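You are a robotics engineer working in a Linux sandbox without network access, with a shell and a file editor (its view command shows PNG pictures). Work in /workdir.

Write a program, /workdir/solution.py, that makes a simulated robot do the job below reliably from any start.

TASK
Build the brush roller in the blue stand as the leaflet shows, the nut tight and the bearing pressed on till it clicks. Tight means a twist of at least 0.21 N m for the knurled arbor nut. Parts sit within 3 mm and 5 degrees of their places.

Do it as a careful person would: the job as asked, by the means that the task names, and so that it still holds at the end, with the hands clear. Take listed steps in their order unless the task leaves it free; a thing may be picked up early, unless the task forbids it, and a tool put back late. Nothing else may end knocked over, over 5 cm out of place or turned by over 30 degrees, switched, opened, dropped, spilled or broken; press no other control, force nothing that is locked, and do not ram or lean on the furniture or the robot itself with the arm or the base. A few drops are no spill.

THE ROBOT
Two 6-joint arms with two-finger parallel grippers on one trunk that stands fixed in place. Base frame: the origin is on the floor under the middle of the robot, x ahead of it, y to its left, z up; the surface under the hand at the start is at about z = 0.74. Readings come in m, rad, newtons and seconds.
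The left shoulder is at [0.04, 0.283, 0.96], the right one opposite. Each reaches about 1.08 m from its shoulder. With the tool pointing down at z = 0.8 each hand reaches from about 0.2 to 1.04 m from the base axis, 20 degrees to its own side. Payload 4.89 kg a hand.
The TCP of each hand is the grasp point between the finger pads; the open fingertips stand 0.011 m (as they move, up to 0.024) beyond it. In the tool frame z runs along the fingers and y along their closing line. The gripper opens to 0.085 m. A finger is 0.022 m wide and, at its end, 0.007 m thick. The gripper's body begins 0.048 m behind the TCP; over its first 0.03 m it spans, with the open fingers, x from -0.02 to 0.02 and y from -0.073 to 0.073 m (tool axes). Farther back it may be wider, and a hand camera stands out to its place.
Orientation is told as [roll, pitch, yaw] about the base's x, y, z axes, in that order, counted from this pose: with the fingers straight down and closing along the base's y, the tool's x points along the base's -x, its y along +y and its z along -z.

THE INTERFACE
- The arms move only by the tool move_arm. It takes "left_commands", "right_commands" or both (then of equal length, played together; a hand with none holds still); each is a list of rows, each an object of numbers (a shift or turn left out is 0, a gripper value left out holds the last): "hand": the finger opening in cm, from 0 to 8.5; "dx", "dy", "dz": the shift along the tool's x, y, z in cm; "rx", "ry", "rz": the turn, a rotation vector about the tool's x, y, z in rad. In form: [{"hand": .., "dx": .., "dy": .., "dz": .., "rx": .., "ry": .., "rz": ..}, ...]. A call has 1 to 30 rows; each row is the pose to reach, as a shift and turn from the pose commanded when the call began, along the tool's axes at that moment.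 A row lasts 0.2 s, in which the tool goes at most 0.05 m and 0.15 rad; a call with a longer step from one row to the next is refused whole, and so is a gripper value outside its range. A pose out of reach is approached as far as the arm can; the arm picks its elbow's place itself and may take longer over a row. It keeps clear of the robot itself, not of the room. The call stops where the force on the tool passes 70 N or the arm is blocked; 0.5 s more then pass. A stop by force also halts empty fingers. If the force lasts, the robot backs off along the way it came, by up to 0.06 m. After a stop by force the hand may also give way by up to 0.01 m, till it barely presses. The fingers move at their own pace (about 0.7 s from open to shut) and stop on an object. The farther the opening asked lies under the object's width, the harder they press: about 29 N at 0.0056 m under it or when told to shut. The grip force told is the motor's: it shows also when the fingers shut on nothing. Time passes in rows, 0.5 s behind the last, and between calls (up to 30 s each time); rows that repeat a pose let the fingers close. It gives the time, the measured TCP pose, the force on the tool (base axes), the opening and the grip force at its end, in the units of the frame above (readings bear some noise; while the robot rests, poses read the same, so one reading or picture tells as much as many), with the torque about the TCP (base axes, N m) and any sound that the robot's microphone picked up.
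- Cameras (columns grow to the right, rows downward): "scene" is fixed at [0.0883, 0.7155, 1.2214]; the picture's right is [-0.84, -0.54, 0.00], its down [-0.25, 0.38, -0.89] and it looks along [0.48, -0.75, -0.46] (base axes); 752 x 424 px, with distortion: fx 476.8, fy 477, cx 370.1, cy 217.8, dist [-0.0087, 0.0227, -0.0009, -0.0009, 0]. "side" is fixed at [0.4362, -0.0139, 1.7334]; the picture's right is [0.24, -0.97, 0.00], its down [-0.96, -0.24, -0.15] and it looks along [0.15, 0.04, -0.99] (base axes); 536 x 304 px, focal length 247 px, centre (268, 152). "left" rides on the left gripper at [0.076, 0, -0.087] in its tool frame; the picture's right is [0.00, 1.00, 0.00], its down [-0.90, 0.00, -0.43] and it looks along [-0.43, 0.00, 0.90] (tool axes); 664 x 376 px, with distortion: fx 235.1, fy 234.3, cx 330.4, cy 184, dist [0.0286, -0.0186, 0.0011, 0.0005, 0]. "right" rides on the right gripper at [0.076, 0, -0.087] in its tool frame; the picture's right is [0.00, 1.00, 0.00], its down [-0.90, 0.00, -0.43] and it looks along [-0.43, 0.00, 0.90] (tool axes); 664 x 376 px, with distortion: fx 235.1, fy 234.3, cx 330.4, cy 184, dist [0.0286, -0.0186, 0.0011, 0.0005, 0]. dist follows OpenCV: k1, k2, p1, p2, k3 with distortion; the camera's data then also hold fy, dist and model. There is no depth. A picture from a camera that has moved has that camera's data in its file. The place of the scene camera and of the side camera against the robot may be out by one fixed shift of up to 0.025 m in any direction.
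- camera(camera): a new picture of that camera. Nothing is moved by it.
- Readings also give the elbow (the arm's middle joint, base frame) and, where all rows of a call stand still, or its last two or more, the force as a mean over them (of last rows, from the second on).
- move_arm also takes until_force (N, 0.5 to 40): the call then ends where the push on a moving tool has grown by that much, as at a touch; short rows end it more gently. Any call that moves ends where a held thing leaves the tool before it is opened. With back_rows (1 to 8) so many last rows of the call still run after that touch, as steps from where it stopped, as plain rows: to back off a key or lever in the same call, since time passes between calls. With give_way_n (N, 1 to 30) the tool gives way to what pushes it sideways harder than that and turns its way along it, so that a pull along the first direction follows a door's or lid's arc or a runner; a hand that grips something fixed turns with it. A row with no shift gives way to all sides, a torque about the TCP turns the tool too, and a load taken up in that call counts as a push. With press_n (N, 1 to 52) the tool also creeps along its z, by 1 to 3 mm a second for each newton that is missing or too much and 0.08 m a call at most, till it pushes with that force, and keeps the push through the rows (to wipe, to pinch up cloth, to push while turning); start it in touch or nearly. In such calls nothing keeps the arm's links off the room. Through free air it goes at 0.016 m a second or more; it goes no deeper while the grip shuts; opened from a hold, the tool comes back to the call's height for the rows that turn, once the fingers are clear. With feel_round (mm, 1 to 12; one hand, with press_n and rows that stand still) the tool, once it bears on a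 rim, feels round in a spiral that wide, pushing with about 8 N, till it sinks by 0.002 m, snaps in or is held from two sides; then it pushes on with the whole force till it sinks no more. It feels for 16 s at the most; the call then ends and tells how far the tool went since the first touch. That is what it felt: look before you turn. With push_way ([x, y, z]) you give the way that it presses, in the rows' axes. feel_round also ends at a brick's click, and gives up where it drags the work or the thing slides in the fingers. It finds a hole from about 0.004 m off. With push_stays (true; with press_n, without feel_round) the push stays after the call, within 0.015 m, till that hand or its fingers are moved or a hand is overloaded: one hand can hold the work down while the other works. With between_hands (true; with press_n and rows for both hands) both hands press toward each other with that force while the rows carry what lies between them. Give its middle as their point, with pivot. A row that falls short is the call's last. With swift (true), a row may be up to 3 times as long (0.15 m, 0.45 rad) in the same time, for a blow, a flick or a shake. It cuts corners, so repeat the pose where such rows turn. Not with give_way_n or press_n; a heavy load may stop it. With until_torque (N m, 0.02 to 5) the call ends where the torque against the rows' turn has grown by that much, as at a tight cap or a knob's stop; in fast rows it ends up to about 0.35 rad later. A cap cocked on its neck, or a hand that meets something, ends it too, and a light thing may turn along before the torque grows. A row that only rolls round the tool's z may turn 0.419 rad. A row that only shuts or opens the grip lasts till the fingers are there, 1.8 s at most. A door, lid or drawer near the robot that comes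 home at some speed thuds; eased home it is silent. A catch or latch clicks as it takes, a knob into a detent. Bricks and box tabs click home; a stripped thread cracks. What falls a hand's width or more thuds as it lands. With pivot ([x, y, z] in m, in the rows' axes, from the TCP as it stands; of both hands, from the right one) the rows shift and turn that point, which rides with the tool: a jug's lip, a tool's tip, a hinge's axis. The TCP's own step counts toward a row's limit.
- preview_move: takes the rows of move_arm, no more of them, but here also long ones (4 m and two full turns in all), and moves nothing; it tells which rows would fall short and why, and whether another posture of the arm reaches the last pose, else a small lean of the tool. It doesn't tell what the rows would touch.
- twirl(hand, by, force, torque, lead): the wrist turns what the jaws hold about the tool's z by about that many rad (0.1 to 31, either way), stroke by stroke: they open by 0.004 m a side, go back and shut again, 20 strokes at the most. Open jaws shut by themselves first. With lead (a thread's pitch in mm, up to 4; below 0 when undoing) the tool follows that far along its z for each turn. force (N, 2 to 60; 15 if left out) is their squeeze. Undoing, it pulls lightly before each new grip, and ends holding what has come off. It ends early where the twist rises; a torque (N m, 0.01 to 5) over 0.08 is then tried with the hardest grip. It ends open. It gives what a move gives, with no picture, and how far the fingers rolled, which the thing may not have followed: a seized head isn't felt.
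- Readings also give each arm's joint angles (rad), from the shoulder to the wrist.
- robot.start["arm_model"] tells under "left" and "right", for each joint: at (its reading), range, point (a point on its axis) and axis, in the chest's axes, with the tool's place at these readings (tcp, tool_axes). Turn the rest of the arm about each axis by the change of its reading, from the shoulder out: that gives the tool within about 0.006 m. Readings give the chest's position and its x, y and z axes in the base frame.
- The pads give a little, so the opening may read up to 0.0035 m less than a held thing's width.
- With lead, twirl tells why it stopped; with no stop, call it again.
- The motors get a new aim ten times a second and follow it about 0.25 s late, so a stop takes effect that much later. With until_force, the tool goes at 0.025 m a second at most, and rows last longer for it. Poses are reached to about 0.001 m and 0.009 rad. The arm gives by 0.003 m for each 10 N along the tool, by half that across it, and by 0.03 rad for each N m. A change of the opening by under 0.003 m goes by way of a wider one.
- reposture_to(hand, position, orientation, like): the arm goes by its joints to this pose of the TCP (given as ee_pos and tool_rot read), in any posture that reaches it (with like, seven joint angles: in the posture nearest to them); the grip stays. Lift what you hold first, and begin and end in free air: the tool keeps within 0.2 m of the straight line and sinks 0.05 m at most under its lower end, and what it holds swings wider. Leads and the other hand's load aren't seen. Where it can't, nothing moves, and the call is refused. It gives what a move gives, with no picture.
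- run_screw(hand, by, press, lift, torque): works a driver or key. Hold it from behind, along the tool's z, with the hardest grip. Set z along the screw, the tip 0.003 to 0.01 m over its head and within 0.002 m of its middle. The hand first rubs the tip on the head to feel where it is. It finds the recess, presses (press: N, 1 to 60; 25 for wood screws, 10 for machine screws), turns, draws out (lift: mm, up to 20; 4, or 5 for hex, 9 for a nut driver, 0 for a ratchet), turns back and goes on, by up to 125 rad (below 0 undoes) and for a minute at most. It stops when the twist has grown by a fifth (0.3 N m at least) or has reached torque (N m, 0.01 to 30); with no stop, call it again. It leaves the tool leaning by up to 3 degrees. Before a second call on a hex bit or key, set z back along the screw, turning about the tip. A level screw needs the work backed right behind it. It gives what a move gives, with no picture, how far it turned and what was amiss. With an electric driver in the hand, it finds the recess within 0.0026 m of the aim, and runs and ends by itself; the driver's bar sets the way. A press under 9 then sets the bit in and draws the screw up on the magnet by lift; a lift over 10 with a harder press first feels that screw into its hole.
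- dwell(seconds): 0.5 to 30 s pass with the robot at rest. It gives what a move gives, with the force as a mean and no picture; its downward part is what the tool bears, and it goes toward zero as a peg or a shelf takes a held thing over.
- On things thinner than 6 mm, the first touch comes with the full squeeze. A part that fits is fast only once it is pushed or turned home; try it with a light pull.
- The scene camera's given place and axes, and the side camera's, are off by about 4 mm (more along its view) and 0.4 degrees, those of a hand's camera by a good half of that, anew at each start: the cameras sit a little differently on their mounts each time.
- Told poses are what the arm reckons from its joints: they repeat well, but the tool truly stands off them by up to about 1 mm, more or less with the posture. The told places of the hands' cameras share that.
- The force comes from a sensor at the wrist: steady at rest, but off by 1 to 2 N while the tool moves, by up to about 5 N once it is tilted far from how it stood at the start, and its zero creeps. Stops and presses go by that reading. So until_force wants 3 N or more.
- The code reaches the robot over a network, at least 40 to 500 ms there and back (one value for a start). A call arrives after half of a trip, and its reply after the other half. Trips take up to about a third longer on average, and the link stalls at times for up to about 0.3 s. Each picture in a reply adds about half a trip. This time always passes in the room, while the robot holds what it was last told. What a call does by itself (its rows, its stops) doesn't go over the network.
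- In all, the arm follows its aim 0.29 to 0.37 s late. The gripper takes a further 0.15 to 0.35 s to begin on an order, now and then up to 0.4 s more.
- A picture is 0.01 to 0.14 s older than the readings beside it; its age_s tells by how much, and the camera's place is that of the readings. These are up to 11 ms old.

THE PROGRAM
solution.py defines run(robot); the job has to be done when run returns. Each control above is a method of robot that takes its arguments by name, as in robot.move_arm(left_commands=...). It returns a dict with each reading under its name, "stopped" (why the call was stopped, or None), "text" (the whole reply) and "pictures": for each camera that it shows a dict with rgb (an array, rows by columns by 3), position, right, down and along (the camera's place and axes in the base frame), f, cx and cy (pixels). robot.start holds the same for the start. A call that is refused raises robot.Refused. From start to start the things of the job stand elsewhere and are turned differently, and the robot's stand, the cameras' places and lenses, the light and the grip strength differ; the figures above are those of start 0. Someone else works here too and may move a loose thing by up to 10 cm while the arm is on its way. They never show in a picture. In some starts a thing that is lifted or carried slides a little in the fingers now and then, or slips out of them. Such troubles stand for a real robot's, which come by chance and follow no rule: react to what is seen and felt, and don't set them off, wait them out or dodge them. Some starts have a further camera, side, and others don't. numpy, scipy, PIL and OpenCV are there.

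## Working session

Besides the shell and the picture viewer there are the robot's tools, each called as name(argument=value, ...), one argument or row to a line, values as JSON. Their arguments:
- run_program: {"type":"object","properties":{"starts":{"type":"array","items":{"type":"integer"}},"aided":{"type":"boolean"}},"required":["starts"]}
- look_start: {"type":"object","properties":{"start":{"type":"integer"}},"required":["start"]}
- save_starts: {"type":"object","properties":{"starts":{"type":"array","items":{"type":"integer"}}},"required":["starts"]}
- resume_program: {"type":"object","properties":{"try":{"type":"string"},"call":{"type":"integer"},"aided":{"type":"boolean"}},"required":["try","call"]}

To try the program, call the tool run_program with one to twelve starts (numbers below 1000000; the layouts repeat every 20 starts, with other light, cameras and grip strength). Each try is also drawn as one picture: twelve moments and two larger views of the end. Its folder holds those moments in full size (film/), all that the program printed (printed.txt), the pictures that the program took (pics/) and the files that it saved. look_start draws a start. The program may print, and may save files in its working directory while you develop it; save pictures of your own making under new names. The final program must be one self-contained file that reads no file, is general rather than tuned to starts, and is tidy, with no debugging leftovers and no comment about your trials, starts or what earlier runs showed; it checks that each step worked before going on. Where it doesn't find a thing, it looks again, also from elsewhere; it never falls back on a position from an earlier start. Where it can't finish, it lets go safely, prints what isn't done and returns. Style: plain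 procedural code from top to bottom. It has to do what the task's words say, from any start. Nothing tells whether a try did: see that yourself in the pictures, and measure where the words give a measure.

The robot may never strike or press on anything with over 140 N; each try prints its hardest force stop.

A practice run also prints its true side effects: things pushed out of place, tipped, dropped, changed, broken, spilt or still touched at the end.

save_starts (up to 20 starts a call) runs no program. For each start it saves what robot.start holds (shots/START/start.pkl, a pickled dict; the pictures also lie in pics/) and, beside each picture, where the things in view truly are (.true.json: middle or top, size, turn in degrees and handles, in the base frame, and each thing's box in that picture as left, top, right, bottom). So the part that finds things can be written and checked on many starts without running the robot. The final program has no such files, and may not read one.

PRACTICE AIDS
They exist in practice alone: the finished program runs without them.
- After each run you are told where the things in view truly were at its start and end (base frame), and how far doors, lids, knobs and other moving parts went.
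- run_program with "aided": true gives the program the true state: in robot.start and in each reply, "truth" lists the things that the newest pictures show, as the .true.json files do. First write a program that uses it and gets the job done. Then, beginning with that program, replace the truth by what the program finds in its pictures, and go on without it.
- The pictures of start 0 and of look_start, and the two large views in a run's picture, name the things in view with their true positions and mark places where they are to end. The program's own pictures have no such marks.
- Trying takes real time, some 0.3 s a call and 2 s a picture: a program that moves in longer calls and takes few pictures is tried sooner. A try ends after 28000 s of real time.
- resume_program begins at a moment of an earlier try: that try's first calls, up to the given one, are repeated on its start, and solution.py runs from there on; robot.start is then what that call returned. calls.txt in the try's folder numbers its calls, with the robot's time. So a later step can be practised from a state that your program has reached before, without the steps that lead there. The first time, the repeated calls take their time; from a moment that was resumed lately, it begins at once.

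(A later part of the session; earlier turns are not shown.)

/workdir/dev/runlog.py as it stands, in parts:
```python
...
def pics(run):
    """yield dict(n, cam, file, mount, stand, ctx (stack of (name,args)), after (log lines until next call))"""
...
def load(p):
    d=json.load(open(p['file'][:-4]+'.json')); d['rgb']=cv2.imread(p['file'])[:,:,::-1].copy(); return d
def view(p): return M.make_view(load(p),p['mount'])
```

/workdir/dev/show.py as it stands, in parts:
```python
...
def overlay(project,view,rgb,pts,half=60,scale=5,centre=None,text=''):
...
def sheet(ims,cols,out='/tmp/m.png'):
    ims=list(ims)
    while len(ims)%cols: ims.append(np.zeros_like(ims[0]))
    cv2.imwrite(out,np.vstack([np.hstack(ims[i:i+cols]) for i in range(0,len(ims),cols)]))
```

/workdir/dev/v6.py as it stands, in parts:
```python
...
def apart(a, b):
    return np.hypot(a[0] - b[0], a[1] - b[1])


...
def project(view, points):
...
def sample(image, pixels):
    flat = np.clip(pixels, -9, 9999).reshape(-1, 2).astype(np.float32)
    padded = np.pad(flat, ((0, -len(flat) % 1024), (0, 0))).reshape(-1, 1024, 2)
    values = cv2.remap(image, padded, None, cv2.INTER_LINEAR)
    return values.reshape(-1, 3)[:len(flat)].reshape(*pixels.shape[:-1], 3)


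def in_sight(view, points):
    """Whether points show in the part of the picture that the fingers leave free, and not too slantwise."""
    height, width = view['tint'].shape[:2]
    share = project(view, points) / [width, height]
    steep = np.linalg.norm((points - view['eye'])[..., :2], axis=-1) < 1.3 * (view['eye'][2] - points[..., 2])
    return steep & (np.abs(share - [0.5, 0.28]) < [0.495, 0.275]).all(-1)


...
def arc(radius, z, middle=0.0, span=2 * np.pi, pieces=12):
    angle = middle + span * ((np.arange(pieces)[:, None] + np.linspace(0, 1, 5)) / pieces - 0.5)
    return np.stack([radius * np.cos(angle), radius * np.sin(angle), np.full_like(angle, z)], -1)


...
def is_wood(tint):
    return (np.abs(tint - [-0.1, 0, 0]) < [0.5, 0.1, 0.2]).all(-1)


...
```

```bash
cd /workdir && grep -n -E "70 N|passed|blocked|over the limit|backed" runs/030_start72/log.txt | cut -c1-400; grep -n -i -E "force stop" runs/030_start72/calls.txt | head -3; grep -n "stopped in" runs/030_start72/log.txt | grep -v -E "as much as was asked|left the tool|torque" | cut -c1-400
```

```text
1175:1250.0          #640 move_ r [716.  -45.5 833.9] [  0.2  -0.6 179. ] F [0.2 0.4 4.9] Tz -0.02 w 39.2 0.0  stops so far: 1, the hardest at 70 N | stopped in row 6 (right hand): the force on the tool passed its limit at 70 N (the readings are from after the stop); the commanded pose is now the measured one
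1179:1252.2        #642 move_ r [715.8 -45.5 983.9] [  0.2  -0.3 179. ] F [ 1.3  0.4 -0.4] Tz -0.04 w 39.2 0.0  stops so far: 1, the hardest at 70 N
1180:1254.6        #643 move_ r [715.8 -45.6 983.6] [0.  0.5 7.2] F [ 1.2  0.3 -0.1] Tz -0.04 w 39.2 0.0  stops so far: 1, the hardest at 70 N
1181:1256.5        #644 move_ r [731.3 -46.3 984.9] [ 0.   0.1 -0.1] F [0.7 0.3 0.2] Tz -0.02 w 85.3 0.0  stops so far: 1, the hardest at 70 N
1184:1258.5        #646 move_ r [717.1 -45.6 984.6] [ 0.   0.  -0.1] F [0.7 0.2 0.3] Tz -0.01 w 85.3 0.0  stops so far: 1, the hardest at 70 N
1188:1261.0          #647 move_ r [717.  -45.7 984.7] [  0.1   0.3 171.9] F [1.2 0.7 0.4] Tz -0.02 w 85.3 0.1  stops so far: 1, the hardest at 70 N
1189:1263.1          #648 move_ r [716.9 -44.2 832.3] [  0.   -2.1 180. ] F [-2.1  0.3 44.7] Tz 0.02 w 39.2 0.1  stops so far: 1, the hardest at 70 N
1202:1264.6          #650 move_ r [718.5 -43.4 830.5] [   0.1   -2.6 -179.7] F [1.1 0.9 1. ] Tz -0.02 w 39.2 0.1 {'until_force': 7} stops so far: 1, the hardest at 70 N | stopped in row 3 (right hand): the force on the tool changed by as much as was asked; the commanded pose now lies on the row's line, as far along as the tool got
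1206:1266.7        #652 move_ r [717.5 -43.7 985.8] [   0.    -2.2 -179.7] F [ 1.   0.3 -0.1] Tz -0.03 w 39.2 0.1  stops so far: 1, the hardest at 70 N
1207:1269.1        #653 move_ r [717.6 -43.8 985.7] [0.5 2.1 8.3] F [ 1.   0.9 -0.1] Tz -0.02 w 39.2 0.1  stops so far: 1, the hardest at 70 N
1208:1271.2        #654 move_ r [731.3 -45.8 985.1] [-0.1  0.  -0.1] F [1.  0.4 0.3] Tz -0.03 w 84.8 0.1  stops so far: 1, the hardest at 70 N
1211:1273.2        #656 move_ r [716.9 -45.8 984.8] [-0.1  0.  -0.1] F [1.1 0.2 0.6] Tz -0.02 w 84.8 0.0  stops so far: 1, the hardest at 70 N
1215:1275.8          #657 move_ r [717.1 -45.8 985.3] [  0.   -0.1 172. ] F [ 1.1  0.6 -0.2] Tz -0.02 w 84.8 0.0  stops so far: 1, the hardest at 70 N
1216:1277.8          #658 move_ r [717.8 -45.2 832.1] [  0.2  -2.3 179.8] F [-1.7 -0.1 43.1] Tz -0.1 w 40.0 0.0  stops so far: 1, the hardest at 70 N
1221:1279.3          #660 move_ r [718.6 -44.8 829. ] [  0.1  -3.2 179.8] F [0.9 0.4 1.4] Tz -0.01 w 39.7 0.1 {'until_force': 7} stops so far: 1, the hardest at 70 N | stopped in row 3 (right hand): the force on the tool changed by as much as was asked; the commanded pose now lies on the row's line, as far along as the tool got
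1227:1281.5            #662 move_ r [716.8 -45.8 987.4] [  0.   -2.4 179.8] F [0.7 0.2 0.1] Tz -0.03 w 40.0 0.1  stops so far: 1, the hardest at 70 N
1228:1283.9            #663 move_ r [717.  -44.9 986.9] [0.2 2.6 7.9] F [1.3 0.9 0.7] Tz -0.04 w 40.0 0.1  stops so far: 1, the hardest at 70 N
1229:1286.0            #664 move_ r [ 736.7 -115.5  986.3] [ 0.1 -0.3 -0.1] F [1.6 0.9 0.2] Tz -0.03 w 85.3 0.0  stops so far: 1, the hardest at 70 N
1231:1287.9            #666 move_ r [ 836.6 -115.5  985.4] [ 0.1 -0.2 -0.1] F [0.7 0.  0.3] Tz -0.02 w 85.3 0.1  stops so far: 1, the hardest at 70 N
1233:1291.6            #668 move_ r [ 449.4 -449.7 1060.5] [ 0.1 -0.3 -0.1] F [1.1 0.3 0.1] Tz -0.04 w 85.3 0.0  stops so far: 1, the hardest at 70 N
1234:1295.2            #669 move_ l [829.   26.8 984.3] [ 0.   0.1 -0.2] F [-0.2 -0.3 -0.6] Tz -0.02 w 84.8 0.1  stops so far: 1, the hardest at 70 N
1236:1297.2            #671 move_ l [736.3  24.6 984.3] [ 0.   0.  -0.2] F [ 0.4 -1.4 -1.5] Tz -0.02 w 85.3 0.0  stops so far: 1, the hardest at 70 N
1241:1314.5            #673 move_ l [ 449.7  449.8 1059.9] [-0.1  0.  -0.2] F [ 0.9 -0.5 -0.7] Tz -0.02 w 85.3 0.0  stops so far: 1, the hardest at 70 N
1242:1317.7            #674 move_ r [715.5 -45.7 984.7] [-0.3  0.1 -0.1] F [1.1 0.5 0.5] Tz -0.04 w 43.5 0.0  stops so far: 1, the hardest at 70 N
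1244:1320.3            #675 move_ r [715.6 -46.1 985. ] [ -0.1   0.  171.8] F [0.7 0.9 0.2] Tz -0.02 w 44.0 0.1  stops so far: 1, the hardest at 70 N
1245:1321.7            #676 move_ r [752.7 -46.2 984.7] [   0.1   -8.6 -179.8] F [1.1 0.2 0.4] Tz -0.02 w 43.5 0.1  stops so far: 1, the hardest at 70 N
1246:1327.2            #677 move_ r [735.5 -46.4 873.3] [   0.1   -8.6 -179.9] F [0.9 0.6 0.4] Tz -0.01 w 43.5 0.1 {'until_force': 5} stops so far: 1, the hardest at 70 N
1247:1332.8            #678 move_ r [719.2 -46.1 763. ] [   0.    -8.5 -179.9] F [1.8 0.1 2. ] Tz -0.02 w 43.5 0.1 {'until_force': 5} stops so far: 1, the hardest at 70 N
1248:1334.6            #679 move_ r [719.5 -46.  764.5] [   0.    -8.4 -179.9] F [0.9 0.6 5.3] Tz -0.02 w 31.6 20.5  stops so far: 1, the hardest at 70 N
1249:1340.0            #680 move_ r [735.6 -46.  873.9] [   0.    -8.5 -179.9] F [ 1.1  0.7 -0.2] Tz -0.01 w 31.6 20.6 {'until_force': 12} stops so far: 1, the hardest at 70 N
1250:1345.7            #681 move_ r [752.  -46.2 984.1] [   0.    -8.5 -179.9] F [ 1.5  0.  -0.3] Tz -0.02 w 31.6 20.2 {'until_force': 12} stops so far: 1, the hardest at 70 N
1254:1348.2                #682 move_ r [752.1 -46.3 984.3] [1.1 8.5 8.7] F [1.4 0.3 0.1] Tz -0.03 w 31.6 21.2  stops so far: 1, the hardest at 70 N
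1255:1349.2                #683 move_ r [752.3 -46.4 985.5] [ 0.1  8.9 -0.1] F [1.3 0.5 0.1] Tz 0.0 w 31.6 21.0  stops so far: 1, the hardest at 70 N
1256:1354.3                #684 move_ r [ 469.2 -449.6  984.7] [-0.1  0.  -0.1] F [ 1.3  0.4 -0.3] Tz -0.01 w 31.6 21.0  stops so far: 1, the hardest at 70 N
1257:1355.7                #685 move_ r [ 469.2 -449.6  984.6] [ 0.   0.  -0.1] F [ 1.5  0.4 -0.5] Tz -0.01 w 31.6 21.1  stops so far: 1, the hardest at 70 N
1258:1362.3                #686 move_ r [ 469.6 -449.7  872.2] [-0.1  0.  -0.1] F [1.  0.7 0. ] Tz -0.02 w 31.6 20.5 {'until_force': 5} stops so far: 1, the hardest at 70 N
1259:1369.0                #687 move_ r [ 469.3 -449.9  764.4] [ 0.   0.  -0.1] F [1.2 0.4 0.7] Tz -0.01 w 31.6 21.4 {'until_force': 5} stops so far: 1, the hardest at 70 N | stopped in row 30 (right hand): the force on the tool changed by as much as was asked; the commanded pose now lies on the row's line, as far along as the tool got
1260:1370.7                #688 move_ r [ 469.2 -449.9  764.4] [ 0.   0.  -0.1] F [ 1.1  0.4 -0.1] Tz -0.02 w 45.9 0.0  stops so far: 1, the hardest at 70 N
1261:1372.9                #689 move_ r [ 469.  -449.8  985.3] [-0.1 -0.1 -0.1] F [ 1.5  0.8 -0.1] Tz -0.01 w 45.9 0.1  stops so far: 1, the hardest at 70 N
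1262:1374.7                #690 move_ r [ 469.2 -449.8  985.2] [-0.1  0.  -0.1] F [ 1.4  0.7 -0.1] Tz -0.01 w 84.8 0.0  stops so far: 1, the hardest at 70 N
1264:1375.9        #691 move_ r [ 484.7 -450.   984.8] [ 0.   0.  -0.1] F [ 1.1 -0.2  0.2] Tz -0.02 w 84.8 0.0  stops so far: 1, the hardest at 70 N
1267:1377.9        #693 move_ r [ 468.8 -449.8  984.7] [ 0.  -0.1 -0.1] F [1.7 0.4 0.4] Tz -0.02 w 84.8 0.2  stops so far: 1, the hardest at 70 N
1270:1380.1          #694 move_ r [ 468.2 -450.   810.4] [-0.1 -0.1 -0.1] F [1.5 0.2 0.7] Tz 0.0 w 45.9 0.1  stops so far: 1, the hardest at 70 N
1274:1383.2          #696 move_ r [ 467.8 -449.6  766.3] [-0.1 -0.1 -0.1] F [1.3 0.4 0.8] Tz -0.02 w 45.9 0.1 {'until_force': 7} stops so far: 1, the hardest at 70 N
1278:1385.3          #698 move_ r [ 467.8 -449.5  765.8] [ 0.  -0.1 -0.1] F [1.6 0.1 0.5] Tz -0.01 w 31.6 20.6  stops so far: 1, the hardest at 70 N
1279:1387.6          #699 move_ r [ 468.  -450.2  985.4] [ 0.  -0.1 -0.1] F [ 1.4  0.6 -0.4] Tz -0.03 w 31.6 20.9  stops so far: 1, the hardest at 70 N
1284:1390.8          #700 move_ r [695.5 -50.  989.7] [ 0.   0.  -0.1] F [ 1.5  0.1 -0.1] Tz -0.01 w 31.6 20.5  stops so far: 1, the hardest at 70 N
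1290:1393.1          #702 move_ r [648.9 -50.3 970.8] [ 0.  -0.1 -0.1] F [1.8 0.7 0. ] Tz -0.03 w 31.6 20.4  stops so far: 1, the hardest at 70 N
1293:1396.5          #703 move_ r [649.4 -50.1 946.7] [ 0.  -0.1 -0.1] F [1.4 0.8 0.4] Tz -0.02 w 31.6 20.4 {'until_force': 4} stops so far: 1, the hardest at 70 N
1295:1398.2        #704 move_ r [649.4 -50.1 946.7] [ 0.  -0.1 -0.1] F [1.5 0.5 0.3] Tz -0.02 w 44.8 0.1  stops so far: 1, the hardest at 70 N
1298:1399.4        #705 move_ r [649.2 -50.3 985.1] [ 0.  -0.1 -0.1] F [ 1.1  0.4 -0.2] Tz -0.03 w 44.8 0.1  stops so far: 1, the hardest at 70 N
1299:1401.2        #706 move_ r [620.5 -49.7 985. ] [-0.1  0.2 -0.1] F [1.6 0.4 0.3] Tz -0.03 w 84.8 0.0  stops so far: 1, the hardest at 70 N
1309:1403.5        #708 move_ r [650.6 -49.7 984.6] [ 0.   0.  -0.1] F [1.  0.9 0.1] Tz -0.01 w 15.9 0.0  stops so far: 1, the hardest at 70 N
1310:1407.0        #709 move_ r [650.7 -49.5 955.5] [ 0.   0.  -0.1] F [0.4 0.2 1.7] Tz 0.0 w 15.9 0.2 {'until_force': 15} stops so far: 1, the hardest at 70 N | stopped in row 14 (right hand): the force on the tool changed by as much as was asked; the commanded pose now lies on the row's line, as far along as the tool got
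1312:1408.0        #710 move_ r [650.6 -49.6 984.8] [ 0.  -0.1 -0.1] F [1.4 0.2 0.3] Tz -0.03 w 15.9 0.0  stops so far: 1, the hardest at 70 N
1313:1409.2        #711 move_ r [650.6 -49.5 984.9] [ 0.   0.  -0.1] F [1.1 0.3 0. ] Tz -0.02 w 15.9 0.0  stops so far: 1, the hardest at 70 N
1314:1413.1        #712 move_ r [650.5 -49.6 955.7] [ 0.  -0.2  0.4] F [0.6 0.  1.6] Tz -0.01 w 15.9 0.2 {'until_force': 25} stops so far: 1, the hardest at 70 N | stopped in row 16 (right hand): the force on the tool changed by as much as was asked; the commanded pose now lies on the row's line, as far along as the tool got
1316:1414.1        #713 move_ r [650.2 -50.8 984.2] [-0.1  0.2  0.4] F [1.6 0.9 0.1] Tz -0.04 w 15.9 0.0  stops so far: 1, the hardest at 70 N
1317:1415.3        #714 move_ r [650.  -50.4 984.9] [-0.1  0.2 -0.1] F [ 1.8  0.4 -0.5] Tz -0.02 w 15.9 0.0  stops so far: 1, the hardest at 70 N
1318:1419.5        #715 move_ r [650.4 -49.  955.5] [-0.1 -0.1 -0.1] F [ 0.7 -0.2  3.7] Tz -0.02 w 13.5 1.8 {'until_force': 35} stops so far: 1, the hardest at 70 N | stopped in row 18 (right hand): the force on the tool changed by as much as was asked; the commanded pose now lies on the row's line, as far along as the tool got
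1320:1421.3    #716 move_ r [649.7 -49.2 954.7] [ 0.2  0.3 -0.1] F [1.4 0.2 0.3] Tz 0.0 w 50.5 0.1  stops so far: 1, the hardest at 70 N
1322:1422.4      #717 move_ r [650.4 -49.3 984.5] [ 0.2  0.2 -0.1] F [1.1 0.1 0.2] Tz -0.01 w 50.5 0.0  stops so far: 1, the hardest at 70 N
1323:1423.6      #718 move_ r [650.4 -50.5 985.1] [ 0.2  0.3 -0.1] F [1.  0.6 0.4] Tz -0.02 w 44.3 0.1  stops so far: 1, the hardest at 70 N
1324:1426.6      #719 move_ r [650.8 -50.5 948.2] [ 0.2  0.3 -0.1] F [1.2 0.7 0. ] Tz 0.0 w 44.3 0.0 {'until_force': 6} stops so far: 1, the hardest at 70 N
1325:1428.6      #720 move_ r [650.8 -50.3 948.4] [ 0.2  0.3 -0.1] F [1.1 0.9 0.1] Tz 0.0 w 31.6 20.9  stops so far: 1, the hardest at 70 N
1326:1433.4      #721 move_ r [650.  -49.7 984.4] [ 0.2  0.3 -0.1] F [ 1.5  0.3 -0.3] Tz -0.02 w 31.3 20.7 {'until_force': 5} stops so far: 1, the hardest at 70 N
1330:1436.7      #722 move_ r [ 449.5 -450.4 1060.2] [ 0.1 -0.2 -0.1] F [ 1.3  0.5 -0.4] Tz -0.01 w 31.3 21.5  stops so far: 1, the hardest at 70 N
1331:1441.3      #723 move_ r [ 514.3  -14.1 1078.8] [89.7 45.2 44.8] F [ 1.1  0.5 -1.7] Tz 0.09 w 31.3 21.2  stops so far: 1, the hardest at 70 N
1332:1445.5      #724 move_ l [ 441.1   56.7 1080.1] [-89.8 -45.1  44.7] F [ 0.3 -0.6 -0.2] Tz 0.03 w 45.9 0.1  stops so far: 1, the hardest at 70 N
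1336:1447.0      #726 move_ l [ 462.4   35.7 1079.5] [-89.8 -45.1  44.7] F [-0.2 -1.9  0. ] Tz 0.22 w 45.9 0.1  stops so far: 1, the hardest at 70 N
1337:1449.7      #727 move_ l [ 483.    14.9 1079.5] [-89.8 -45.1  44.7] F [-0.1 -0.9 -0.1] Tz 0.11 w 45.9 0.1 {'until_force': 5} stops so far: 1, the hardest at 70 N
1338:1452.0      #728 move_ l [ 483.3   15.2 1079.1] [-89.7 -45.1  44.7] F [-0.1 -0.4  0.2] Tz 0.14 w 31.3 20.4  stops so far: 1, the hardest at 70 N
1339:1453.6      #729 move_ r [ 514.2  -14.1 1079. ] [89.7 45.1 44.8] F [ 1.4  1.1 -1.3] Tz 0.19 w 46.4 0.0  stops so far: 1, the hardest at 70 N
1340:1455.7      #730 move_ r [ 549.5  -49.9 1079.4] [89.7 45.2 44.8] F [ 0.8  0.9 -1.4] Tz 0.12 w 46.4 0.0  stops so far: 1, the hardest at 70 N
1341:1460.1      #731 move_ r [ 450.  -449.5 1059. ] [0.1 0.1 0.2] F [1.2 0.9 0.4] Tz -0.02 w 46.4 0.0  stops so far: 1, the hardest at 70 N
1342:1464.8      #732 move_ l [ 450.   449.9 1059.3] [-0.2 -0.2 -0.2] F [ 0.3 -0.9 -0.3] Tz -0.02 w 31.3 20.6  stops so far: 1, the hardest at 70 N
1346:1466.6          #733 move_ l [469.8 450.2 984.6] [-0.2 -0.2 -0.2] F [-0.5 -0.4  0. ] Tz 0.0 w 31.3 20.4  stops so far: 1, the hardest at 70 N
1347:1468.0          #734 move_ l [469.8 450.  983.2] [-0.2 -0.2 -0.2] F [-0.1 -0.4 -0.6] Tz 0.0 w 31.3 20.3  stops so far: 1, the hardest at 70 N
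1348:1474.6          #735 move_ l [469.4 450.  869.4] [0.3 0.  0.3] F [ 0.4 -1.3 -0.7] Tz -0.02 w 31.3 20.6 {'until_force': 5} stops so far: 1, the hardest at 70 N
1349:1481.1          #736 move_ l [469.9 449.9 765.6] [0.3 0.  0.3] F [ 1.1 -0.2 -0.1] Tz -0.01 w 31.3 20.5 {'until_force': 5} stops so far: 1, the hardest at 70 N | stopped in row 29 (left hand): the force on the tool changed by as much as was asked; the commanded pose now lies on the row's line, as far along as the tool got
1350:1482.9          #737 move_ l [469.8 449.9 765.6] [0.3 0.  0.3] F [ 0.8 -0.2 -0.3] Tz -0.01 w 45.1 0.0  stops so far: 1, the hardest at 70 N
1351:1485.1          #738 move_ l [470. 451. 985.] [ 0.   0.1 -0.1] F [-0.2  0.4  0.1] Tz -0.03 w 45.1 0.1  stops so far: 1, the hardest at 70 N
1352:1487.0          #739 move_ l [470.  450.9 985.2] [-0.1  0.2 -0.1] F [ 0.   0.  -0.5] Tz -0.04 w 85.3 0.1  stops so far: 1, the hardest at 70 N
1355:1488.2        #740 move_ l [485.5 450.6 984.9] [-0.1  0.2 -0.1] F [ 0.3 -0.9 -0.5] Tz -0.03 w 85.3 0.1  stops so far: 1, the hardest at 70 N
1359:1490.2        #742 move_ l [469.6 450.  985.3] [-0.1  0.1 -0.1] F [ 0.6 -0.6 -0.5] Tz -0.03 w 85.3 0.1  stops so far: 1, the hardest at 70 N
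1362:1492.4          #743 move_ l [469.3 450.1 810.9] [-0.1  0.1  0.4] F [ 0.   0.2 -0.5] Tz 0.0 w 46.4 0.1  stops so far: 1, the hardest at 70 N
1366:1495.7          #745 move_ l [470.3 450.3 765.2] [-0.1  0.1  0.4] F [ 0.5 -0.6 -0.1] Tz -0.01 w 46.4 0.0 {'until_force': 7} stops so far: 1, the hardest at 70 N
1370:1497.8          #747 move_ l [470.3 450.2 765.1] [-0.1  0.1  0.4] F [ 0.5 -0.4  0. ] Tz -0.02 w 30.8 20.6  stops so far: 1, the hardest at 70 N
1371:1500.0          #748 move_ l [469.5 450.2 985.2] [-0.1  0.1  0.4] F [ 1.  -0.4 -1.5] Tz -0.03 w 30.8 21.6  stops so far: 1, the hardest at 70 N
1376:1503.7          #749 move_ l [693.6 -50.1 990. ] [ 0.  -0.2 -0.1] F [ 0.3 -0.7 -0.9] Tz -0.03 w 30.8 21.0  stops so far: 1, the hardest at 70 N
1382:1505.9          #751 move_ l [648.  -49.8 970. ] [ 0.  -0.2 -0.1] F [ 0.4 -0.9 -1.3] Tz -0.03 w 30.8 20.7  stops so far: 1, the hardest at 70 N
1385:1509.4          #752 move_ l [648.2 -50.5 948.1] [ 0.  -0.2 -0.1] F [ 1.1 -0.5  0.6] Tz -0.01 w 30.8 20.5 {'until_force': 4} stops so far: 1, the hardest at 70 N | stopped in row 13 (left hand): the force on the tool changed by as much as was asked; the commanded pose now lies on the row's line, as far along as the tool got
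1387:1511.1        #753 move_ l [648.3 -50.5 948.1] [ 0.  -0.2 -0.1] F [ 0.  -0.7 -0.7] Tz -0.01 w 44.3 0.1  stops so far: 1, the hardest at 70 N
1390:1512.3        #754 move_ l [648.2 -50.5 985. ] [ 0.  -0.2 -0.1] F [ 0.1 -0.2 -0.8] Tz -0.03 w 44.3 0.0  stops so far: 1, the hardest at 70 N
1391:1514.2        #755 move_ l [619.8 -49.7 985. ] [ 0.  -0.2 -0.1] F [ 0.8 -1.2 -0.5] Tz -0.01 w 85.3 0.0  stops so far: 1, the hardest at 70 N
1401:1516.4        #757 move_ l [650.7 -49.7 984.9] [ 0.  -0.1 -0.1] F [ 0.  -0.4 -1. ] Tz -0.02 w 16.5 0.1  stops so far: 1, the hardest at 70 N
1402:1520.0        #758 move_ l [650.5 -49.6 956. ] [ 0.   0.  -0.1] F [ 0.1 -0.1  0.5] Tz -0.01 w 16.5 0.1 {'until_force': 15} heard: snap | stops so far: 1, the hardest at 70 N | stopped in row 14 (left hand): the force on the tool changed by as much as was asked; the commanded pose now lies on the row's line, as far along as the tool got
1404:1521.8    #759 move_ l [650.5 -49.6 956. ] [ 0.   0.  -0.1] F [ 0.3 -0.2  0.2] Tz -0.01 w 50.5 0.0  stops so far: 1, the hardest at 70 N
1406:1522.9      #760 move_ l [650.4 -49.5 984.8] [ 0.   0.  -0.1] F [-0.4 -0.6 -1.1] Tz -0.03 w 50.5 0.1  stops so far: 1, the hardest at 70 N
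1407:1524.8      #761 move_ l [619.7 -50.  984.4] [ 0.   0.  -0.1] F [ 0.2 -0.2 -0.8] Tz -0.01 w 85.3 0.0  stops so far: 1, the hardest at 70 N
1414:1528.5  #763 move_ l [ 447.4  449.2 1059.8] [-0.1 -0.1 -0.1] F [-0.3 -0.9 -0.5] Tz -0.02 w 85.3 0.1  stops so far: 1, the hardest at 70 N
1175:1250.0          #640 move_ r [716.  -45.5 833.9] [  0.2  -0.6 179. ] F [0.2 0.4 4.9] Tz -0.02 w 39.2 0.0  stops so far: 1, the hardest at 70 N | stopped in row 6 (right hand): the force on the tool passed its limit at 70 N (the readings are from after the stop); the commanded pose is now the measured one
```

```bash
cd /workdir && sed -n 696,716p runs/030_start79/log.txt | cut -c1-250; sed -n 1168,1176p runs/030_start72/log.txt | cut -c1-200; python3 - <<'E'
import sys; sys.path.insert(0,'dev')
import runlog as R, main as M, numpy as np, cv2, show as S
np.set_printoptions(precision=2,suppress=True,linewidth=200)
ims=[];ims2=[]
for p in R.pics('030_start79'):
    if p['n']<385: continue
    v=R.view(p)
    for place,L in (([.45,.45,.757],ims),([.983,-.05,.755],ims2)):
        place=np.array(place)
        if len(L)<6 and M.in_sight(v,place+M.arc(.02,0)).all() and (L is ims or M.apart(v['eye'],place)<.2):
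            L.append(S.overlay(M.project,v,R.load(p)['rgb'],place+M.arc(.03,0,pieces=3),half=55 if L is ims2 else 27,scale=2 if L is ims2 else 4,text=str(p['n']))[:216,:216])
            if L is ims:
                t=M.sample(v['tint'],M.project(v,place+np.concatenate([M.arc(r,0) for r in (.002,.005,.008)]))).reshape(-1,3); print(p['n'],t.mean(0),t.std(0),M.is_wood(t).mean())
while len(ims)<6: ims.append(ims[0]*0)
S.sheet(ims+ims2,6)
E
```

```text
 625.0            roomiest_grip (nut [542.6 199.8 755.1]) -> ([530.4 199.5 768.7] R[-180.    25.8 -178.6] -0.001504)
 626.9            #332 move_ l [425.8 197.7 984.9] [  0.  -25.7   1.5] F [ 0.5  0.5 -0.6] Tz -0.03 w 45.2 0.0  
 632.8            #333 move_ l [478.  198.1 877. ] [  0.  -25.6   1.5] F [-1.2  0.7 -0.8] Tz -0.04 w 45.2 0.2 {'until_force': 5} 
 638.8            #334 move_ l [530.6 199.3 769.5] [  0.  -25.6   1.5] F [-0.4  0.1 -0.2] Tz 0.01 w 45.2 0.1 {'until_force': 5} 
 640.7            #335 move_ l [530.4 199.2 768.5] [ -0.1 -25.6   1.5] F [-0.8  0.4  0.1] Tz -0.03 w 32.6 32.5  
 646.5            #336 move_ l [478.4 198.4 876.3] [  0.  -25.6   1.5] F [ 0.2  0.9 -1.6] Tz -0.06 w 32.6 33.3 {'until_force': 12} 
 652.7            #337 move_ l [425.4 196.5 985.3] [  0.1 -26.    0.9] F [ 0.3  0.2 -2.5] Tz -0.02 w 32.6 33.0 {'until_force': 12} 
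 652.7            lay_aside (left nut ([-5.2  0.  17.4] R[180.   0. 180.]))
 652.7              bare_spot () -> [470. 450. 740.]
 652.7              set_down (left)
 655.9                #338 move_ l [469.9 450.1 984.9] [ 0.  -0.1 -0.3] F [ 0.7  0.3 -0.4] Tz 0.02 w 32.6 33.0  
 657.4                #339 move_ l [465.2 450.8 984.4] [ 0.  -0.1 -0.3] F [ 0.9  0.2 -0.5] Tz 0.01 w 32.6 33.0  
 661.5                #340 move_ l [465.  450.5 923.5] [ 0.  -0.2 -0.3] F [0.5 0.9 0.4] Tz 0.01 w 0.0 26.4 {'until_force': 5} heard: thud | stopped in row 18 (left hand): the held thing left the tool; the commanded pose is now the measured one
 663.1                #341 move_ l [465.  450.5 923.6] [ 0.  -0.1 -0.3] F [0.6 0.1 0.7] Tz 0.01 w 13.9 0.0  
 664.4                #342 move_ l [465.1 450.4 985.4] [ 0.  -0.2 -0.3] F [ 0.5 -0.3 -0.4] Tz 0.0 w 13.9 0.1  
 666.6                #343 move_ l [465.2 450.4 985.4] [ 0.  -0.2 -0.3] F [ 0.5  0.3 -0.1] Tz 0.0 w 85.3 0.0  
 666.6          lay_flat -> True
 667.9        #344 move_ l [484.8 450.  984.5] [ 0.  -0.1 -0.3] F [-0.3 -0.4  0. ] Tz 0.01 w 85.3 0.0  
 667.9        #345 PIC left
 667.9             TRUTH knurled arbor nut [0.45, 0.45, 0.757] yaw 93.0 tilt 90 [0.734, 0.779]
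 667.9        take_in () -> ()
1243.4        #637 PIC right
1243.4        take_in () -> (bearing[716.7 -45.7 750. ]3.5)
1245.5        #638 move_ r [716.5 -45.8 984.9] [ 0.  -0.3  0. ] F [1.1 0.3 0.5] Tz -0.02 w 85.3 0.2  
1245.5        grip_part (right bearing[716.7 -45.7 750. ]3.5)
1245.5          clear_yaw ([716.7 -45.7 765.6] 0.046) -> (3.14 -0.0005517)
1245.5          clear_yaw ([716.7 -45.7 765.6] 0.039) -> (3.14 -0.0005517)
1248.1          #639 move_ r [716.7 -45.8 984.5] [  0.1   0.  172. ] F [0.8 0.4 0.2] Tz -0.01 w 85.3 0.0  
1250.0          #640 move_ r [716.  -45.5 833.9] [  0.2  -0.6 179. ] F [0.2 0.4 4.9] Tz -0.02 w 39.2 0.0  stops so far: 1, the hardest at 70 N | stopped in row 6 (right hand): the force on the tool pa
1250.0          #641 PIC right
425 [-0.08 -0.02  0.09] [0.1  0.01 0.03] 1.0
437 [-0.1  -0.    0.11] [0.12 0.02 0.05] 0.9333333333333333
455 [-0.43  0.03  0.18] [0.23 0.03 0.11] 0.7666666666666667
521 [-0.08 -0.02  0.09] [0.1  0.02 0.03] 1.0
533 [-0.08 -0.01  0.1 ] [0.13 0.02 0.05] 0.9611111111111111
551 [-0.44  0.03  0.18] [0.24 0.04 0.12] 0.7555555555555555
```

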